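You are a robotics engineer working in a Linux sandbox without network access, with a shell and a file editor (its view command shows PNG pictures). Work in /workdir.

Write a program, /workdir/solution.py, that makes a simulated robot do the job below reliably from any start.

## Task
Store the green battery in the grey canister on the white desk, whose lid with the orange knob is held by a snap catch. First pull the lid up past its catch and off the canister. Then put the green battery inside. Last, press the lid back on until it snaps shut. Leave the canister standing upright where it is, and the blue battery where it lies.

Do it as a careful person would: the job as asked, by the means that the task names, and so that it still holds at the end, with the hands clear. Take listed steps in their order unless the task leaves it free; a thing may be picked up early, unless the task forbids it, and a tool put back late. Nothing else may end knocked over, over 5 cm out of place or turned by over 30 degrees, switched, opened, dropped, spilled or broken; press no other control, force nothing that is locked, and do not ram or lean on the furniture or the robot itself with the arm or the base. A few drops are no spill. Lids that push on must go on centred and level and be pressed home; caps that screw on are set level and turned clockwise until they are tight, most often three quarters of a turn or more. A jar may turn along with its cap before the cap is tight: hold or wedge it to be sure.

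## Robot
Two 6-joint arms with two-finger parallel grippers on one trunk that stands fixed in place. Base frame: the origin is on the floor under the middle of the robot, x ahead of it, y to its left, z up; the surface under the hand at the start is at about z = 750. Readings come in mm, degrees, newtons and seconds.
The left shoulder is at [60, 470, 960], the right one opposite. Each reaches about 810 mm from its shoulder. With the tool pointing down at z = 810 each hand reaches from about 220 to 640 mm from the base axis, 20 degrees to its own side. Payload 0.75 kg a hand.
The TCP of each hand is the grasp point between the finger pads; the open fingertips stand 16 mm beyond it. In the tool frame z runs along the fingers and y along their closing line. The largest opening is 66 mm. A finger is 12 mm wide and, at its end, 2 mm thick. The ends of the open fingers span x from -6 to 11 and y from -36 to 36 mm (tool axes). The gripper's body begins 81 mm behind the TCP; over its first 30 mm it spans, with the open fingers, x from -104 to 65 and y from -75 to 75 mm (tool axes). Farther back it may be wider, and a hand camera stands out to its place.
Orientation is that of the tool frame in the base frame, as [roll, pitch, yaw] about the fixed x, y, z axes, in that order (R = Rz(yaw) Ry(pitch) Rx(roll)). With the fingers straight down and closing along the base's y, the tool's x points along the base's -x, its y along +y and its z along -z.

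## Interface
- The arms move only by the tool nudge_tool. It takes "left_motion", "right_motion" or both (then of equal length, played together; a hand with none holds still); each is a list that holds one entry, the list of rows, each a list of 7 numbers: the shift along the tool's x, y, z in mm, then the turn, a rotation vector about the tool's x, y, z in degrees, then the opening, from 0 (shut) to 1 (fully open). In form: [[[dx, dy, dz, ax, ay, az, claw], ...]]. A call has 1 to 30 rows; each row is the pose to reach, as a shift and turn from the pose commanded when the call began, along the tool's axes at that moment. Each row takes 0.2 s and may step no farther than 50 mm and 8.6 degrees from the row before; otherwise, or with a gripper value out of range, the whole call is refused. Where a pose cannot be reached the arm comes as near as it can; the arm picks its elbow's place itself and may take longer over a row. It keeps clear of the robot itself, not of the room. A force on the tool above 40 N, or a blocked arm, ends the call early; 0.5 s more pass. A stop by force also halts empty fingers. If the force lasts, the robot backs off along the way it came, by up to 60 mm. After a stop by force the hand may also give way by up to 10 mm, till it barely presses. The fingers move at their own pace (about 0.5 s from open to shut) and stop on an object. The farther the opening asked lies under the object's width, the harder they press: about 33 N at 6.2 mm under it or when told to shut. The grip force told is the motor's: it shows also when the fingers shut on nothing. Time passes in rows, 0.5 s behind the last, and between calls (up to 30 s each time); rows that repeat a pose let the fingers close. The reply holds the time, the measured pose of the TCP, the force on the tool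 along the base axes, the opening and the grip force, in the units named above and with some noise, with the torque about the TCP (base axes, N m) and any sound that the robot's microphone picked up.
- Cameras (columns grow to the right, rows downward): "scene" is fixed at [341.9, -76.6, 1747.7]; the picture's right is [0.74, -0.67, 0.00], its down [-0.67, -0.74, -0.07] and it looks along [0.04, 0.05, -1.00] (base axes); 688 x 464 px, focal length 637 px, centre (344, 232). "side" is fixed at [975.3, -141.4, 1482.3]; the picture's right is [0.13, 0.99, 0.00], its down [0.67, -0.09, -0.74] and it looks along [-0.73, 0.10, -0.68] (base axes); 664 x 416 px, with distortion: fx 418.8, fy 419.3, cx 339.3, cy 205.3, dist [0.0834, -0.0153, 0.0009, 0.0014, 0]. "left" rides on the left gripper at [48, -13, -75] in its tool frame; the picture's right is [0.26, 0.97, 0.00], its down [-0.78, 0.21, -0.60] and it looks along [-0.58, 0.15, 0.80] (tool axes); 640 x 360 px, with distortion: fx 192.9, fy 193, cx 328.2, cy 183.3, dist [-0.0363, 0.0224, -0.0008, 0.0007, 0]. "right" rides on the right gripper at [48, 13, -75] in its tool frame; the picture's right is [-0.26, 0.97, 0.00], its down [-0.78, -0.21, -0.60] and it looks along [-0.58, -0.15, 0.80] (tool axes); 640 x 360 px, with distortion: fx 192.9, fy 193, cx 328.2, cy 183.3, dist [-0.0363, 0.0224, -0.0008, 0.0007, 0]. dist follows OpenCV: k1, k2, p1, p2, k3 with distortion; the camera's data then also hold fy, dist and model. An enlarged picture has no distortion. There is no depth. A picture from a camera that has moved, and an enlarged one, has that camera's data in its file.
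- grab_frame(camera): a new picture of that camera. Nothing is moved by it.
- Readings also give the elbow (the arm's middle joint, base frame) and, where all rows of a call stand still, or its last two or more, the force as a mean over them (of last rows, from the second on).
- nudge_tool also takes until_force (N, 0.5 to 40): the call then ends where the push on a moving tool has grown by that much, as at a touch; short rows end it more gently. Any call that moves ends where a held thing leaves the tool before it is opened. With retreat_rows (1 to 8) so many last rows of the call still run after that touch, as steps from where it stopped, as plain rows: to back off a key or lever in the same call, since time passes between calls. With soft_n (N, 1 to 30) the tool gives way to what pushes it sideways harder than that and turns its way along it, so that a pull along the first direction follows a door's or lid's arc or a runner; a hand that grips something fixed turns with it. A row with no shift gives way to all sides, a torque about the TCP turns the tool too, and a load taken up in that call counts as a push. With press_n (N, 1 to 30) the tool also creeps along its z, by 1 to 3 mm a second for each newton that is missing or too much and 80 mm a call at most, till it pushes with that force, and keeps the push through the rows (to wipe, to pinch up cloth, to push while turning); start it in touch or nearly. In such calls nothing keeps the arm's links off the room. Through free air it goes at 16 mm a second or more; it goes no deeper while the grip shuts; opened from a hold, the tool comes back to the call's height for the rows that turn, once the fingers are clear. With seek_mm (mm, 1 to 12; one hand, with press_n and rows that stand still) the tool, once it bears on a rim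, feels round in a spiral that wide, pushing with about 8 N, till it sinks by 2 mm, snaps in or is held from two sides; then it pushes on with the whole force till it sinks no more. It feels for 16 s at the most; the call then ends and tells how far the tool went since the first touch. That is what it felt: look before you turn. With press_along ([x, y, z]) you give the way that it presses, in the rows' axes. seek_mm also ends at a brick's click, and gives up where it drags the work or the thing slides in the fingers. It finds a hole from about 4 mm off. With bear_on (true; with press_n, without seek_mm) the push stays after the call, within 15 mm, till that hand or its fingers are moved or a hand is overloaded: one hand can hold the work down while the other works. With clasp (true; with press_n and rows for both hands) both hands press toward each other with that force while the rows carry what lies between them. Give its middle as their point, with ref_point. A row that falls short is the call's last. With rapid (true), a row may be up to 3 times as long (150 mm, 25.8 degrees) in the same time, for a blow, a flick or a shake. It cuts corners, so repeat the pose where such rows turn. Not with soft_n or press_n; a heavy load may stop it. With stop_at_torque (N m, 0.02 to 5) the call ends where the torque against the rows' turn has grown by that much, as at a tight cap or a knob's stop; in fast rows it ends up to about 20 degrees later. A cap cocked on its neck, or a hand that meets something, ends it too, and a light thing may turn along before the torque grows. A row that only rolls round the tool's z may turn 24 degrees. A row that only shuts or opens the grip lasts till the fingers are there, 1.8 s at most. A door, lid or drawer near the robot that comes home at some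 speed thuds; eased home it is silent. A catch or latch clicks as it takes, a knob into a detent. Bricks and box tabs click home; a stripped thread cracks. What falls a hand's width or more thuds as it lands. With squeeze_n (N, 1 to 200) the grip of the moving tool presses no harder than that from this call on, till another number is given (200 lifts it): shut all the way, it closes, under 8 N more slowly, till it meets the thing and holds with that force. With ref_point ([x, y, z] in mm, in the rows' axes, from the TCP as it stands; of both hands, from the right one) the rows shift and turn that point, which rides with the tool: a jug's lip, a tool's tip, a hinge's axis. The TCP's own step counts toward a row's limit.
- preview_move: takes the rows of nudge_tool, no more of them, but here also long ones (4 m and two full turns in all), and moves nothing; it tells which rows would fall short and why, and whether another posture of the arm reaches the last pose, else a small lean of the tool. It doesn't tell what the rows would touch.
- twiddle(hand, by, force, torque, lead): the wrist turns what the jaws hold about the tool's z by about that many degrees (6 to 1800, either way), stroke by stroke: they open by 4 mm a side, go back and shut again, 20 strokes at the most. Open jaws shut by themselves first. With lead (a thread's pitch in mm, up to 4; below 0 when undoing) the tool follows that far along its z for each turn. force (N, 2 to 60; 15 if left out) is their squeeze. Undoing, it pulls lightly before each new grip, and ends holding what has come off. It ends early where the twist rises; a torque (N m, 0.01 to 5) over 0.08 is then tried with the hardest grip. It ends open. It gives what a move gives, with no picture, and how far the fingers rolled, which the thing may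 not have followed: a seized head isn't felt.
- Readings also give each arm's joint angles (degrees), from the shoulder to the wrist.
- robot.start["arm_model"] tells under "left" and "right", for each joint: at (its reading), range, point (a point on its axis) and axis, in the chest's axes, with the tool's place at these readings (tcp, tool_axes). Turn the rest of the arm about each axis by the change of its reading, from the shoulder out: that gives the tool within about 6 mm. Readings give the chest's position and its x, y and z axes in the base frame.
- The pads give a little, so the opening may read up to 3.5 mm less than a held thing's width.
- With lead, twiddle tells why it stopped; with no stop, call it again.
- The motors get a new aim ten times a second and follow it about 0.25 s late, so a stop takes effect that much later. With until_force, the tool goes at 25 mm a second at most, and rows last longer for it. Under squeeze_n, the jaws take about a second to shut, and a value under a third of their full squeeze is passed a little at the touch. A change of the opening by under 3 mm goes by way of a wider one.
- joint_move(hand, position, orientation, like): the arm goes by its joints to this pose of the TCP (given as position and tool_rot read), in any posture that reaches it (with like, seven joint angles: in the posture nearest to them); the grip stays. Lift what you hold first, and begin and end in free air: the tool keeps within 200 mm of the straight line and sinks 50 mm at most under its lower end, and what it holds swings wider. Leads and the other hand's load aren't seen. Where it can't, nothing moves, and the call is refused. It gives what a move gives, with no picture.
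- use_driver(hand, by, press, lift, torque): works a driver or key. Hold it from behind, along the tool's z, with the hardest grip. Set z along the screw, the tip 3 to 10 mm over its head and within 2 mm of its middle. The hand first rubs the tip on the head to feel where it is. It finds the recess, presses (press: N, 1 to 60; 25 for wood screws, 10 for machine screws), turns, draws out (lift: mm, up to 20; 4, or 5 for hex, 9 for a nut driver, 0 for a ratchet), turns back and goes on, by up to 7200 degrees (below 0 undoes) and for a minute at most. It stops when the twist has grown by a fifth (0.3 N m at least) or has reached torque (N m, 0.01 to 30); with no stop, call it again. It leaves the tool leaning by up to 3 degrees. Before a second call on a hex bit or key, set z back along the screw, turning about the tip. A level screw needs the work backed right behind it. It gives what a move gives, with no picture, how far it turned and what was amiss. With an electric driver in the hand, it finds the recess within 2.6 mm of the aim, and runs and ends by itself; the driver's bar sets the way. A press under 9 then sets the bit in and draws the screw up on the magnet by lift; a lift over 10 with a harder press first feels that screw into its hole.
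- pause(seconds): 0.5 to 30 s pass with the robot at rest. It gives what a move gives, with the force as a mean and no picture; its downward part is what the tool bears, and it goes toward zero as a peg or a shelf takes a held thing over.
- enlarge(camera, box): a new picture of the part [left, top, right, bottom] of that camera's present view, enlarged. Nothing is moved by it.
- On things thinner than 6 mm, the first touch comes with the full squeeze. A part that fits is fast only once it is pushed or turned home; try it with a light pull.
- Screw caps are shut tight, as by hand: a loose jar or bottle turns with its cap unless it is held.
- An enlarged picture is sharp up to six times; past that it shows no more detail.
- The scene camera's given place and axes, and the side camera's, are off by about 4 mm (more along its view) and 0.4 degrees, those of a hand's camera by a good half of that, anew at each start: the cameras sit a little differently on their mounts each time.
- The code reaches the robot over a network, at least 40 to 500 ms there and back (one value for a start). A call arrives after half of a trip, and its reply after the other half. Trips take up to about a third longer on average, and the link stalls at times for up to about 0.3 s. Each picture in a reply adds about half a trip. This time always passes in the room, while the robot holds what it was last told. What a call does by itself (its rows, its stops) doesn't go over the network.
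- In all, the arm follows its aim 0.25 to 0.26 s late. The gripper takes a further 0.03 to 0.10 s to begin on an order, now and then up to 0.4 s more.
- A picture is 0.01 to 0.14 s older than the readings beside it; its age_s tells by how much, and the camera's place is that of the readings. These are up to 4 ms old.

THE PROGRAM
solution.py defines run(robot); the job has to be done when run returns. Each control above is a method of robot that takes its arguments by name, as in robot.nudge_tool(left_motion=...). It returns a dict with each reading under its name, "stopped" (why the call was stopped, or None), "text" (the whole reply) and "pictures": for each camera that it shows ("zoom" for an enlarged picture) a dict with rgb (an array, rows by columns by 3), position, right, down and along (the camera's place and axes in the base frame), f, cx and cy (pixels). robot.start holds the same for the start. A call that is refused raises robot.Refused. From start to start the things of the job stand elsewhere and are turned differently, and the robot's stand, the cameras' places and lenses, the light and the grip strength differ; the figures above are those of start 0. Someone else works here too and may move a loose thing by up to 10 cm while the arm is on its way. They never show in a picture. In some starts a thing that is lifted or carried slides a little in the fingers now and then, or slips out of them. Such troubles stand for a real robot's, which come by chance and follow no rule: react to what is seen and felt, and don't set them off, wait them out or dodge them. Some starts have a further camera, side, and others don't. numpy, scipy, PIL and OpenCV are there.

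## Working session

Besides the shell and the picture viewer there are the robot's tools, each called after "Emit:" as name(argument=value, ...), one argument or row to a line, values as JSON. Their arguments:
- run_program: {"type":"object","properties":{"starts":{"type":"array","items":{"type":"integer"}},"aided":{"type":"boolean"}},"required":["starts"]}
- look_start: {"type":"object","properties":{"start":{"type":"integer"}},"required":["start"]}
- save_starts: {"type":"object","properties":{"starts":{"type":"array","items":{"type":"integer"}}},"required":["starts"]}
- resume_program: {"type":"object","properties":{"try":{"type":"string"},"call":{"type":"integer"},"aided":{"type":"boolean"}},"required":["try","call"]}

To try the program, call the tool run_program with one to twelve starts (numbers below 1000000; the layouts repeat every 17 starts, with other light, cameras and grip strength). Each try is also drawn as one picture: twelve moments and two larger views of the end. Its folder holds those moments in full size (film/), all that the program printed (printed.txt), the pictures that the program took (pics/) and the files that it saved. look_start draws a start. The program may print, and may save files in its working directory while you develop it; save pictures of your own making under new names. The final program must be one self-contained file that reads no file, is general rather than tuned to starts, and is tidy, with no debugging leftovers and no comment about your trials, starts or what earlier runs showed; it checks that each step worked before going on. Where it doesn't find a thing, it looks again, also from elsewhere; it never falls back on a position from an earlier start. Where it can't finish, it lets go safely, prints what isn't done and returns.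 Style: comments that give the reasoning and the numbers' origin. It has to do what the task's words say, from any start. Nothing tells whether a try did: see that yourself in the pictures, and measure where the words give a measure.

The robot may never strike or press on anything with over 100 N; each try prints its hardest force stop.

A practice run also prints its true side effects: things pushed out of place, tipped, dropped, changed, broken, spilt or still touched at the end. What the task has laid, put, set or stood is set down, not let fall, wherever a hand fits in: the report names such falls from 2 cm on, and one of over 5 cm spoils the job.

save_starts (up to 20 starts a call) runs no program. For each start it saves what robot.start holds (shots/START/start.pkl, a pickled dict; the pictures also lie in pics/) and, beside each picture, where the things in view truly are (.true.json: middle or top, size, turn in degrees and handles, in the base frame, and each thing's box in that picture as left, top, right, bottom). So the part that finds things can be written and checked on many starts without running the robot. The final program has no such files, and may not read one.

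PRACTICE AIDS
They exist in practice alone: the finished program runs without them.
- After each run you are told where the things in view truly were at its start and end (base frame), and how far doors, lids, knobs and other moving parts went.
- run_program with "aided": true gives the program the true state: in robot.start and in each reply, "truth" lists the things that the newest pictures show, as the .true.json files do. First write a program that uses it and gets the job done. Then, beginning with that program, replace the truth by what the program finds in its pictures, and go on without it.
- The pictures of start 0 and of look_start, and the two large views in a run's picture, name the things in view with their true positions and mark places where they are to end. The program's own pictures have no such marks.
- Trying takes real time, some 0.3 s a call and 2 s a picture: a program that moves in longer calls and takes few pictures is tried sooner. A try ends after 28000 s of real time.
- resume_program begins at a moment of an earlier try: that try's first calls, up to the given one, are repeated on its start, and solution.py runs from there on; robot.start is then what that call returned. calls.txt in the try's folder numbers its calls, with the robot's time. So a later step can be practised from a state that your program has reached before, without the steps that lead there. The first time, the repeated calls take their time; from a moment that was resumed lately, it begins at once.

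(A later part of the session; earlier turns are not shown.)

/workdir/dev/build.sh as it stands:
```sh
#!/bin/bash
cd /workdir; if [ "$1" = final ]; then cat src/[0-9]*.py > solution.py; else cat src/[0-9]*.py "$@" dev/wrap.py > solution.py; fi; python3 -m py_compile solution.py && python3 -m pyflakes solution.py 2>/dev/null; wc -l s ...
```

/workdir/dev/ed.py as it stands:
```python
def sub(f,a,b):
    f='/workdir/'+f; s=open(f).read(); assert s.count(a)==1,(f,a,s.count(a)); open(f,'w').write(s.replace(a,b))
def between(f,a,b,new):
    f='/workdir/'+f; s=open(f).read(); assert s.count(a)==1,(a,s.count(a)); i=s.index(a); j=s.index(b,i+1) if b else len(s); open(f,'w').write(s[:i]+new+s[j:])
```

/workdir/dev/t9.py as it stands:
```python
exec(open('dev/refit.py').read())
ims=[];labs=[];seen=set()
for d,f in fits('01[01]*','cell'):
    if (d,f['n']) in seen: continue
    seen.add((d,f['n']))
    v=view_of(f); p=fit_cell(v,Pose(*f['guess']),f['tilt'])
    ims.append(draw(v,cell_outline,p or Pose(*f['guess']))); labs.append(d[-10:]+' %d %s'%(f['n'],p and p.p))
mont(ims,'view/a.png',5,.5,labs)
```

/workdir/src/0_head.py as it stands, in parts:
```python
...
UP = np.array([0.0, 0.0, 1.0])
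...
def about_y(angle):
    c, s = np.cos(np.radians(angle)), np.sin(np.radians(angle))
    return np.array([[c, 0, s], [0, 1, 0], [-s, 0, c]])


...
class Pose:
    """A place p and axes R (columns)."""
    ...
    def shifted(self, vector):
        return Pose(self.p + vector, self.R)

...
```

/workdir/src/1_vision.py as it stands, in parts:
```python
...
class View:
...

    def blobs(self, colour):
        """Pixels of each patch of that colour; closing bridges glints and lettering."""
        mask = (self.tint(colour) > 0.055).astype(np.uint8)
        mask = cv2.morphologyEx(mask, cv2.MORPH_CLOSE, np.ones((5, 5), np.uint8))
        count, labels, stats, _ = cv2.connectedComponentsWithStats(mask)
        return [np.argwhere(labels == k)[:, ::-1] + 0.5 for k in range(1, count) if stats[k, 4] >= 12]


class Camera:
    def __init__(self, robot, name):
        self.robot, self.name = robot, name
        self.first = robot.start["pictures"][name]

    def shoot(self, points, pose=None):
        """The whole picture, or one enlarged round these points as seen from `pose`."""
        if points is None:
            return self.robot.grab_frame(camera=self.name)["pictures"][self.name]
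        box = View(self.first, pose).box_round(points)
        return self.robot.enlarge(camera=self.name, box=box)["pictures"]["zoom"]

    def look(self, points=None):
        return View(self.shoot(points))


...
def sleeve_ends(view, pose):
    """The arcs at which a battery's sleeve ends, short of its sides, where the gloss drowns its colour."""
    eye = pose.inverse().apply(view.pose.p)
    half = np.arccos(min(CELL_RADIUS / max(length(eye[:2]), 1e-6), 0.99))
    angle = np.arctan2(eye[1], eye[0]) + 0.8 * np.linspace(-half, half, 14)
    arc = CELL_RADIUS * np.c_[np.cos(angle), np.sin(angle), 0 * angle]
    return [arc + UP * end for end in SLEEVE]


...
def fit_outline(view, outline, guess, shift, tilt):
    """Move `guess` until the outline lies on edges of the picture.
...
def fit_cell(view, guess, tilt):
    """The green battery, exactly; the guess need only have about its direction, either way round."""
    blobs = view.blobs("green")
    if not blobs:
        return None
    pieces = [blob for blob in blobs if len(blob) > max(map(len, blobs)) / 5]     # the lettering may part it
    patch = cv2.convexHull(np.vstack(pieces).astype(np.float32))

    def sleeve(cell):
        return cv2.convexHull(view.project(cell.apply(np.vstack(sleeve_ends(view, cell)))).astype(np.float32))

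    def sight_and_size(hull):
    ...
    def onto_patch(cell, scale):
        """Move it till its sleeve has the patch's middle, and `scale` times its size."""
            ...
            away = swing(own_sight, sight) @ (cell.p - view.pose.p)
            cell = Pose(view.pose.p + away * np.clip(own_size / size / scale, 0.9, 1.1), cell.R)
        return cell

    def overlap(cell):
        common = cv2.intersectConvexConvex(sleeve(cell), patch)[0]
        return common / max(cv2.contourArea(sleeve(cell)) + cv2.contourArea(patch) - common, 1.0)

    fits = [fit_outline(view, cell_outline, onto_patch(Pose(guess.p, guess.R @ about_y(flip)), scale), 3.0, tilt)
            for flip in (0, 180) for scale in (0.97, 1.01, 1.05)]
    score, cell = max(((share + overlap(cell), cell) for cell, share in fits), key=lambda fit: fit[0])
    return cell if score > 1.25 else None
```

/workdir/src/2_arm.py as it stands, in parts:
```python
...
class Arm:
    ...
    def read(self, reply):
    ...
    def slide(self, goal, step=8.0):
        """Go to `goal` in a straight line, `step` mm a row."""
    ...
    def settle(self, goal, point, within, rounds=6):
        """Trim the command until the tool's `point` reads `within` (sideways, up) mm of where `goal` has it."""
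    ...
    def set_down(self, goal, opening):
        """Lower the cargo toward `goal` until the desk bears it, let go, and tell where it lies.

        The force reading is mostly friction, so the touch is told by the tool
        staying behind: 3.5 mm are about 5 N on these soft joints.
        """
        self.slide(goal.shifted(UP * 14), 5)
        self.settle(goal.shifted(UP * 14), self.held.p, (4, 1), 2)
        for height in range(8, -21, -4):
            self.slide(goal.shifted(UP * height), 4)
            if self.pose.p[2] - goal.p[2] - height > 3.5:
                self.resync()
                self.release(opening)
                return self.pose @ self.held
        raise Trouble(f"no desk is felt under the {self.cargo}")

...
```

View /workdir/view/a.png

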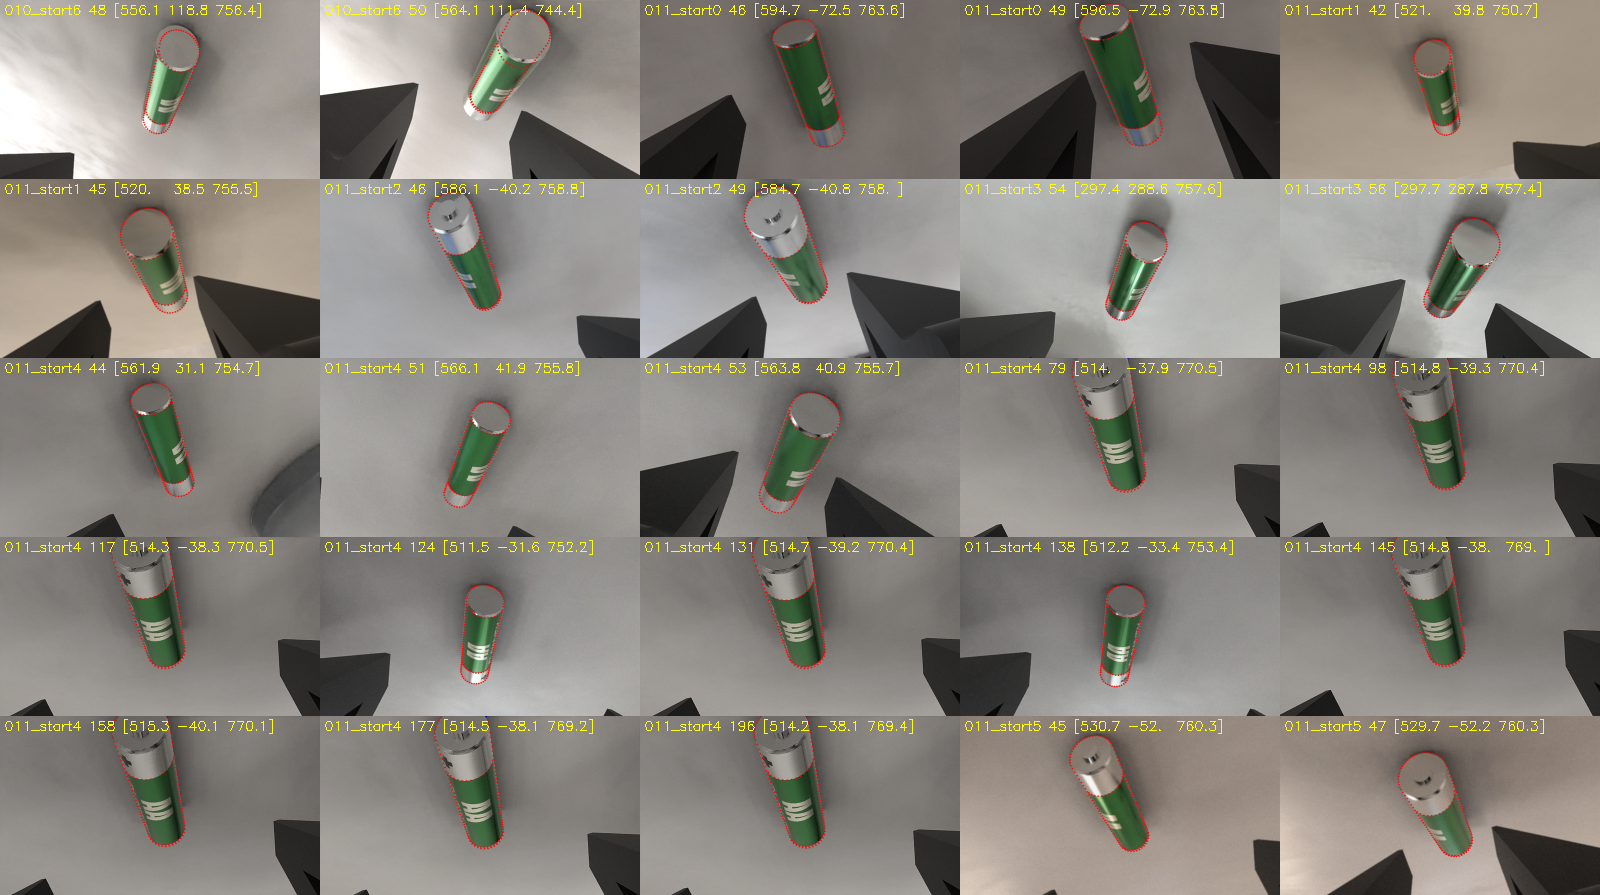

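```bash
cd /workdir && python3 - <<'E'
exec(open('/workdir/dev/ed.py').read())
f='src/1_vision.py'
between(f,'    def blobs(','class Camera','''    def blobs(self, colour, faint=0.055):
        """Pixels of each clear patch of that colour, out to where it gets `faint`; closing bridges glints."""
        tint = self.tint(colour)
        mask = cv2.morphologyEx((tint > faint).astype(np.uint8), cv2.MORPH_CLOSE, np.ones((5, 5), np.uint8))
        count, labels = cv2.connectedComponents(mask)
        clear = np.bincount(labels[tint > 0.055], minlength=count)
        return [np.argwhere(labels == k)[:, ::-1] + 0.5 for k in range(1, count) if clear[k] >= 12]


''')
sub(f,'blobs = view.blobs("green")\n','blobs = view.blobs("green", 0.022)            # its gloss makes part of it pale\n')
sub(f,"0.8 * np.linspace","0.85 * np.linspace")
between(f,'    fits = [fit_outline(view, cell_outline','    score, cell','''    guesses = [onto_patch(Pose(guess.p, guess.R @ about_y(flip)), scale) for flip in (0, 180) for scale in (0.97, 1.02, 1.08)]
    fits = [fit_outline(view, cell_outline, cell, 3.0, tilt) for cell in guesses + [guess]]
''')
f='src/2_arm.py'
sub(f,'''        self.slide(goal.shifted(UP * 14), 5)
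        self.settle(goal.shifted(UP * 14), self.held.p, (4, 1), 2)
        for height in range(8, -21, -4):''','''        self.slide(goal.shifted(UP * 18), 5)
        self.settle(goal.shifted(UP * 18), self.held.p, (4, 1), 2)
        for height in range(8, -25, -4):''')
E
python3 dev/t9.py; dev/build.sh
```

```text
1400 solution.py
```

View /workdir/view/a.png

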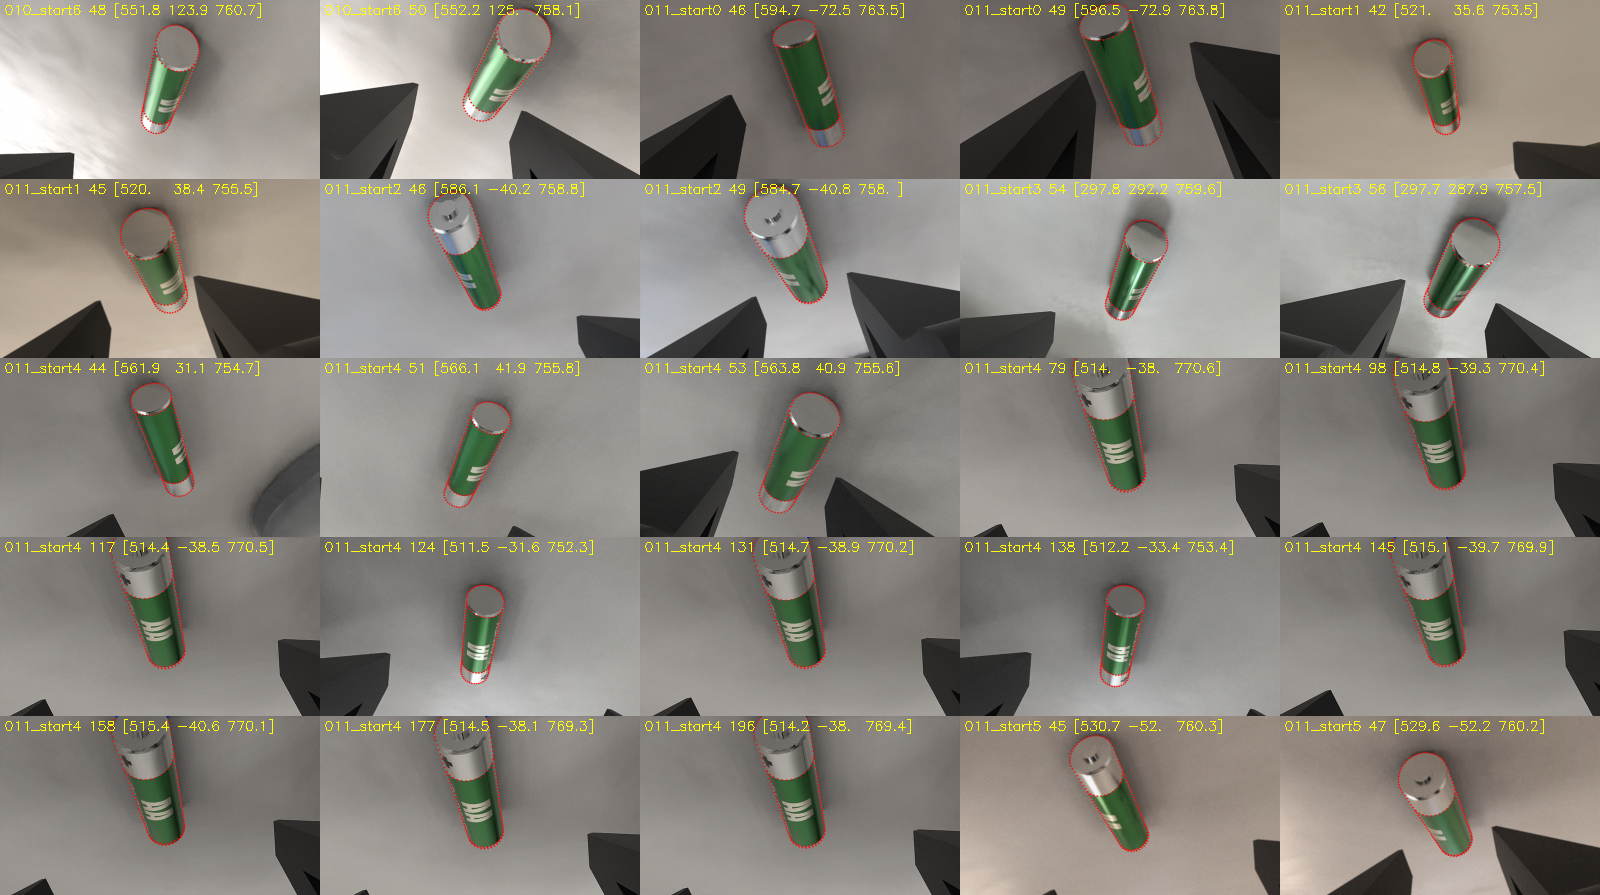

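Emit:
run_program(
  starts=[0,2,4,6,7,9,10,12,13,14,15,16],
  aided=true,
)

```text
start 0: the program ran to its end; ended at 379 s after 281 calls; force stops 0; side effects: none; picture: runs/012_start0/film.png
truly, at the start (base frame, mm): canister middle [433.0, -62.0, 817.0], turned -67.0 degrees; aa battery middle [592.0, -67.0, 757.0], turned -172.0 degrees; lid middle [433.0, -62.0, 893.0], turned -67.0 degrees; aa battery middle [259.0, -290.0, 757.0], turned -45.0 degrees
truly, at the end (base frame, mm): canister middle [393.0, -60.0, 817.0], turned -72.0 degrees; aa battery middle [370.0, -48.0, 761.0], turned -125.0 degrees; aa battery middle [259.0, -290.0, 757.0], turned -45.0 degrees; lid middle [393.0, -60.0, 892.0], turned -64.0 degrees
truly, parts that move: ctrl key slides from 0 (shut) to 2 (open) mm: -0 at the start, -0 to -0 on the way, -0 at the end; caps key slides from 0 (shut) to 2 (open) mm: -0 at the start, -0 to -0 on the way, -0 at the end; shift key slides from 0 (shut) to 2 (open) mm: -0 at the start, -0 to -0 on the way, -0 at the end; tab key slides from 0 (shut) to 2 (open) mm: -0 at the start, -0 to -0 on the way, -0 at the end; esc key slides from 0 (shut) to 2 (open) mm: -0 at the start, -0 to -0 on the way, -0 at the end
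#19 'pop'}; #177 Trouble: the lid does not go on.
#276 'snap'}; #281 Done: the green battery is in the canister and the lid has snapped shut.

start 2: the program ran to its end; ended at 334 s after 217 calls; force stops 0; side effects: none; picture: runs/012_start2/film.png
truly, at the start (base frame, mm): canister middle [296.0, -7.0, 817.0], turned -35.0 degrees; aa battery middle [587.0, -41.0, 757.0], turned 15.0 degrees; lid middle [296.0, -7.0, 893.0], turned -35.0 degrees; aa battery middle [246.0, -207.0, 757.0], turned -45.0 degrees
truly, at the end (base frame, mm): canister middle [299.0, -2.0, 817.0], turned -36.0 degrees; aa battery middle [330.0, -11.0, 761.0], turned 65.0 degrees; aa battery middle [246.0, -207.0, 757.0], turned -45.0 degrees; lid middle [299.0, -2.0, 893.0], turned -37.0 degrees
#21 'pop'}; #166 Trouble: the lid does not go on.
#210 'snap'}; #217 Done: the green battery is in the canister and the lid has snapped shut.

start 4: the program ran to its end; ended at 767 s after 436 calls; force stops 0; side effects: none; picture: runs/012_start4/film.png
truly, at the start (base frame, mm): canister middle [383.0, -63.0, 817.0], turned 46.0 degrees; aa battery middle [562.0, 39.0, 757.0], turned -162.0 degrees; lid middle [383.0, -63.0, 893.0], turned 46.0 degrees; aa battery middle [337.0, -165.0, 757.0], turned -45.0 degrees
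truly, at the end (base frame, mm): canister middle [379.0, -53.0, 817.0], turned 48.0 degrees; aa battery middle [402.0, -53.0, 761.0], turned 59.0 degrees; aa battery middle [337.0, -165.0, 757.0], turned -45.0 degrees
#19 'pop'}; #236 Trouble: the lid does not go on.
#287 Trouble: the hand camera does not show the lid.
#322 Trouble: the left arm's move ended early: the lid slipped out of the fingers.
#349 Trouble: the hand camera does not show the canister's rim.
#386 Trouble: the hand camera does not show the canister's rim.
#423 Trouble: the hand camera does not show the canister's rim.
#436 Not done: the lid is not snapped back on.

start 6: the program ran to its end; ended at 150 s after 105 calls; force stops 0; side effects: none; picture: runs/012_start6/film.png
truly, at the start (base frame, mm): canister middle [469.0, 57.0, 817.0], turned -174.0 degrees; aa battery middle [582.0, 136.0, 757.0], turned 134.0 degrees; lid middle [469.0, 57.0, 893.0], turned -174.0 degrees; aa battery middle [337.0, -166.0, 757.0], turned -45.0 degrees
truly, at the end (base frame, mm): canister middle [467.0, 56.0, 817.0], turned -174.0 degrees; aa battery middle [461.0, 66.0, 761.0], turned 132.0 degrees; aa battery middle [337.0, -166.0, 757.0], turned -45.0 degrees; lid middle [467.0, 56.0, 893.0], turned -174.0 degrees
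#19 'pop'}; #98 'snap'}; #105 Done: the green battery is in the canister and the lid has snapped shut.

start 7: the program ran to its end; ended at 146 s after 106 calls; force stops 0; side effects: none; picture: runs/012_start7/film.png
truly, at the start (base frame, mm): canister middle [352.0, -74.0, 817.0], turned -139.0 degrees; aa battery middle [521.0, -68.0, 757.0], turned 31.0 degrees; lid middle [352.0, -74.0, 893.0], turned -139.0 degrees; aa battery middle [358.0, -318.0, 757.0], turned -45.0 degrees
truly, at the end (base frame, mm): canister middle [352.0, -71.0, 817.0], turned -138.0 degrees; aa battery middle [358.0, -67.0, 761.0], turned 50.0 degrees; lid middle [352.0, -71.0, 893.0], turned -139.0 degrees; aa battery middle [358.0, -318.0, 757.0], turned -45.0 degrees
truly, parts that move: ctrl key slides from 0 (shut) to 2 (open) mm: -0 at the start, -0 to -0 on the way, -0 at the end; shift key slides from 0 (shut) to 2 (open) mm: -0 at the start, -0 to -0 on the way, -0 at the end; caps key slides from 0 (shut) to 2 (open) mm: -0 at the start, -0 to -0 on the way, -0 at the end; tab key slides from 0 (shut) to 2 (open) mm: -0 at the start, -0 to -0 on the way, -0 at the end; esc key slides from 0 (shut) to 2 (open) mm: -0 at the start, -0 to -0 on the way, -0 at the end; letter a key slides from 0 (shut) to 2 (open) mm: -0 at the start, -0 to -0 on the way, -0 at the end; one key slides from 0 (shut) to 2 (open) mm: -0 at the start, -0 to -0 on the way, -0 at the end; letter q key slides from 0 (shut) to 2 (open) mm: -0 at the start, -0 to -0 on the way, -0 at the end
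#18 'pop'}; #99 'snap'}; #106 Done: the green battery is in the canister and the lid has snapped shut.

start 9: the program ran to its end; ended at 200 s after 106 calls; force stops 0; side effects: none; picture: runs/012_start9/film.png
truly, at the start (base frame, mm): canister middle [315.0, -18.0, 817.0], turned -149.0 degrees; aa battery middle [557.0, 107.0, 757.0], turned -113.0 degrees; lid middle [315.0, -18.0, 893.0], turned -149.0 degrees; aa battery middle [202.0, -163.0, 757.0], turned -45.0 degrees
truly, at the end (base frame, mm): canister middle [320.0, -21.0, 817.0], turned -148.0 degrees; aa battery middle [309.0, -20.0, 761.0], turned -69.0 degrees; aa battery middle [202.0, -163.0, 757.0], turned -45.0 degrees; lid middle [319.0, -21.0, 892.0], turned -147.0 degrees
#20 'pop'}; #99 'snap'}; #106 Done: the green battery is in the canister and the lid has snapped shut.

start 10: the program ran to its end; ended at 148 s after 109 calls; force stops 0; side effects: none; picture: runs/012_start10/film.png
truly, at the start (base frame, mm): canister middle [261.0, -76.0, 817.0], turned -109.0 degrees; aa battery middle [494.0, 74.0, 757.0], turned 52.0 degrees; lid middle [261.0, -76.0, 893.0], turned -109.0 degrees; aa battery middle [211.0, -171.0, 757.0], turned -45.0 degrees
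truly, at the end (base frame, mm): canister middle [257.0, -79.0, 817.0], turned -109.0 degrees; aa battery middle [261.0, -70.0, 761.0], turned 60.0 degrees; lid middle [257.0, -79.0, 893.0], turned -108.0 degrees; aa battery middle [211.0, -171.0, 757.0], turned -45.0 degrees
#17 'pop'}; #102 'snap'}; #109 Done: the green battery is in the canister and the lid has snapped shut.

start 12: the program ran to its end; ended at 188 s after 134 calls; force stops 0; side effects: none; picture: runs/012_start12/film.png
truly, at the start (base frame, mm): canister middle [337.0, 0.0, 817.0], turned 5.0 degrees; aa battery middle [547.0, 20.0, 757.0], turned -176.0 degrees; lid middle [337.0, 0.0, 893.0], turned 5.0 degrees; aa battery middle [333.0, -169.0, 757.0], turned -45.0 degrees
truly, at the end (base frame, mm): canister middle [339.0, 2.0, 817.0], turned 5.0 degrees; aa battery middle [338.0, 0.0, 761.0], turned 119.0 degrees; lid middle [339.0, 2.0, 893.0], turned 5.0 degrees; aa battery middle [333.0, -169.0, 757.0], turned -45.0 degrees
truly, parts that move: ctrl key slides from 0 (shut) to 2 (open) mm: -0 at the start, -0 to -0 on the way, -0 at the end; caps key slides from 0 (shut) to 2 (open) mm: -0 at the start, -0 to -0 on the way, -0 at the end; esc key slides from 0 (shut) to 2 (open) mm: -0 at the start, -0 to -0 on the way, -0 at the end; tab key slides from 0 (shut) to 2 (open) mm: -0 at the start, -0 to -0 on the way, -0 at the end; shift key slides from 0 (shut) to 2 (open) mm: -0 at the start, -0 to -0 on the way, -0 at the end; one key slides from 0 (shut) to 2 (open) mm: -0 at the start, -0 to -0 on the way, -0 at the end; letter q key slides from 0 (shut) to 2 (open) mm: -0 at the start, -0 to -0 on the way, -0 at the end; letter a key slides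 from 0 (shut) to 2 (open) mm: -0 at the start, -0 to -0 on the way, -0 at the end
#18 'pop'}; #127 'snap'}; #134 Done: the green battery is in the canister and the lid has snapped shut.

start 13: the program ran to its end; ended at 311 s after 252 calls; force stops 0; side effects: none; picture: runs/012_start13/film.png
truly, at the start (base frame, mm): canister middle [328.0, -89.0, 817.0], turned 129.0 degrees; aa battery middle [518.0, -49.0, 757.0], turned 111.0 degrees; lid middle [328.0, -89.0, 893.0], turned 129.0 degrees; aa battery middle [328.0, -246.0, 757.0], turned -45.0 degrees
truly, at the end (base frame, mm): canister middle [324.0, -72.0, 817.0], turned 129.0 degrees; aa battery middle [299.0, -57.0, 761.0], turned 61.0 degrees; lid middle [325.0, -72.0, 892.0], turned 123.0 degrees; aa battery middle [328.0, -246.0, 757.0], turned -45.0 degrees
truly, parts that move: ctrl key slides from 0 (shut) to 2 (open) mm: -0 at the start, -0 to -0 on the way, -0 at the end; shift key slides from 0 (shut) to 2 (open) mm: -0 at the start, -0 to -0 on the way, -0 at the end; caps key slides from 0 (shut) to 2 (open) mm: -0 at the start, -0 to -0 on the way, -0 at the end; tab key slides from 0 (shut) to 2 (open) mm: -0 at the start, -0 to -0 on the way, -0 at the end; esc key slides from 0 (shut) to 2 (open) mm: -0 at the start, -0 to -0 on the way, -0 at the end; alt key slides from 0 (shut) to 2 (open) mm: -0 at the start, -0 to -0 on the way, -0 at the end; letter a key slides from 0 (shut) to 2 (open) mm: -0 at the start, -0 to -0 on the way, -0 at the end; one key slides from 0 (shut) to 2 (open) mm: -0 at the start, -0 to -0 on the way, -0 at the end
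#18 'pop'}; #147 Trouble: the catch does not snap.
#162 'pop'}; #247 'snap'}; #252 Done: the green battery is in the canister and the lid has snapped shut.

start 14: the program ran to its end; ended at 283 s after 202 calls; force stops 1, the hardest at 40 N; side effects: none; picture: runs/012_start14/film.png
truly, at the start (base frame, mm): canister middle [313.0, -38.0, 817.0], turned 88.0 degrees; aa battery middle [525.0, -17.0, 757.0], turned 67.0 degrees; lid middle [313.0, -38.0, 893.0], turned 88.0 degrees; aa battery middle [233.0, -264.0, 757.0], turned -45.0 degrees
truly, at the end (base frame, mm): canister middle [307.0, -41.0, 817.0], turned 89.0 degrees; aa battery middle [301.0, -49.0, 761.0], turned 59.0 degrees; lid middle [307.0, -41.0, 893.0], turned 93.0 degrees; aa battery middle [233.0, -264.0, 757.0], turned -45.0 degrees
truly, parts that move: ctrl key slides from 0 (shut) to 2 (open) mm: -0 at the start, -0 to -0 on the way, -0 at the end; shift key slides from 0 (shut) to 2 (open) mm: -0 at the start, -0 to -0 on the way, -0 at the end; caps key slides from 0 (shut) to 2 (open) mm: -0 at the start, -0 to -0 on the way, -0 at the end; tab key slides from 0 (shut) to 2 (open) mm: -0 at the start, -0 to -0 on the way, -0 at the end; esc key slides from 0 (shut) to 2 (open) mm: -0 at the start, -0 to -0 on the way, -0 at the end; alt key slides from 0 (shut) to 2 (open) mm: -0 at the start, -0 to -0 on the way, -0 at the end; letter a key slides from 0 (shut) to 2 (open) mm: -0 at the start, -0 to -0 on the way, -0 at the end; one key slides from 0 (shut) to 2 (open) mm: -0 at the start, -0 to -0 on the way, -0 at the end
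#20 'pop'}; #146 Trouble: the right arm's move ended early: stopped in row 2 (right hand): the force on the tool passed its limit at 40 N (the readings are from after the stop); the commanded pose is now the measured 
#195 'snap'}; #202 Done: the green battery is in the canister and the lid has snapped shut.

start 15: the program ran to its end; ended at 488 s after 400 calls; force stops 0; side effects: none; picture: runs/012_start15/film.png
truly, at the start (base frame, mm): canister middle [327.0, -106.0, 817.0], turned 113.0 degrees; aa battery middle [452.0, -33.0, 757.0], turned -112.0 degrees; lid middle [327.0, -106.0, 893.0], turned 113.0 degrees; aa battery middle [258.0, -244.0, 757.0], turned -45.0 degrees
truly, at the end (base frame, mm): canister middle [317.0, -101.0, 817.0], turned 117.0 degrees; aa battery middle [342.0, -110.0, 761.0], turned -117.0 degrees; lid middle [317.0, -101.0, 893.0], turned 108.0 degrees; aa battery middle [258.0, -244.0, 757.0], turned -45.0 degrees
#19 'pop'}; #90 Trouble: the left arm's move ended early: the lid slipped out of the fingers.
#179 Trouble: the lid does not go on.
#289 Trouble: the lid does not go on.
#324 Trouble: the hand camera does not show the canister's rim.
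#357 Trouble: the left arm's move ended early: the lid slipped out of the fingers.
#395 'snap'}; #400 Done: the green battery is in the canister and the lid has snapped shut.

start 16: the program ran to its end; ended at 155 s after 115 calls; force stops 0; side effects: none; picture: runs/012_start16/film.png
truly, at the start (base frame, mm): canister middle [358.0, -113.0, 817.0], turned -139.0 degrees; aa battery middle [632.0, -138.0, 757.0], turned -7.0 degrees; lid middle [358.0, -113.0, 893.0], turned -139.0 degrees; aa battery middle [353.0, -243.0, 757.0], turned -45.0 degrees
truly, at the end (base frame, mm): canister middle [358.0, -113.0, 817.0], turned -140.0 degrees; aa battery middle [359.0, -109.0, 761.0], turned 48.0 degrees; lid middle [358.0, -113.0, 893.0], turned -139.0 degrees; aa battery middle [353.0, -243.0, 757.0], turned -45.0 degrees
truly, parts that move: ctrl key slides from 0 (shut) to 2 (open) mm: -0 at the start, -0 to -0 on the way, -0 at the end; shift key slides from 0 (shut) to 2 (open) mm: -0 at the start, -0 to -0 on the way, -0 at the end; caps key slides from 0 (shut) to 2 (open) mm: -0 at the start, -0 to -0 on the way, -0 at the end; tab key slides from 0 (shut) to 2 (open) mm: -0 at the start, -0 to -0 on the way, -0 at the end; alt key slides from 0 (shut) to 2 (open) mm: -0 at the start, -0 to -0 on the way, -0 at the end; esc key slides from 0 (shut) to 2 (open) mm: -0 at the start, -0 to -0 on the way, -0 at the end; letter a key slides from 0 (shut) to 2 (open) mm: -0 at the start, -0 to -0 on the way, -0 at the end; letter z key slides from 0 (shut) to 2 (open) mm: -0 at the start, -0 to -0 on the way, -0 at the end
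#20 'pop'}; #111 'snap'}; #115 Done: the green battery is in the canister and the lid has snapped shut.
```

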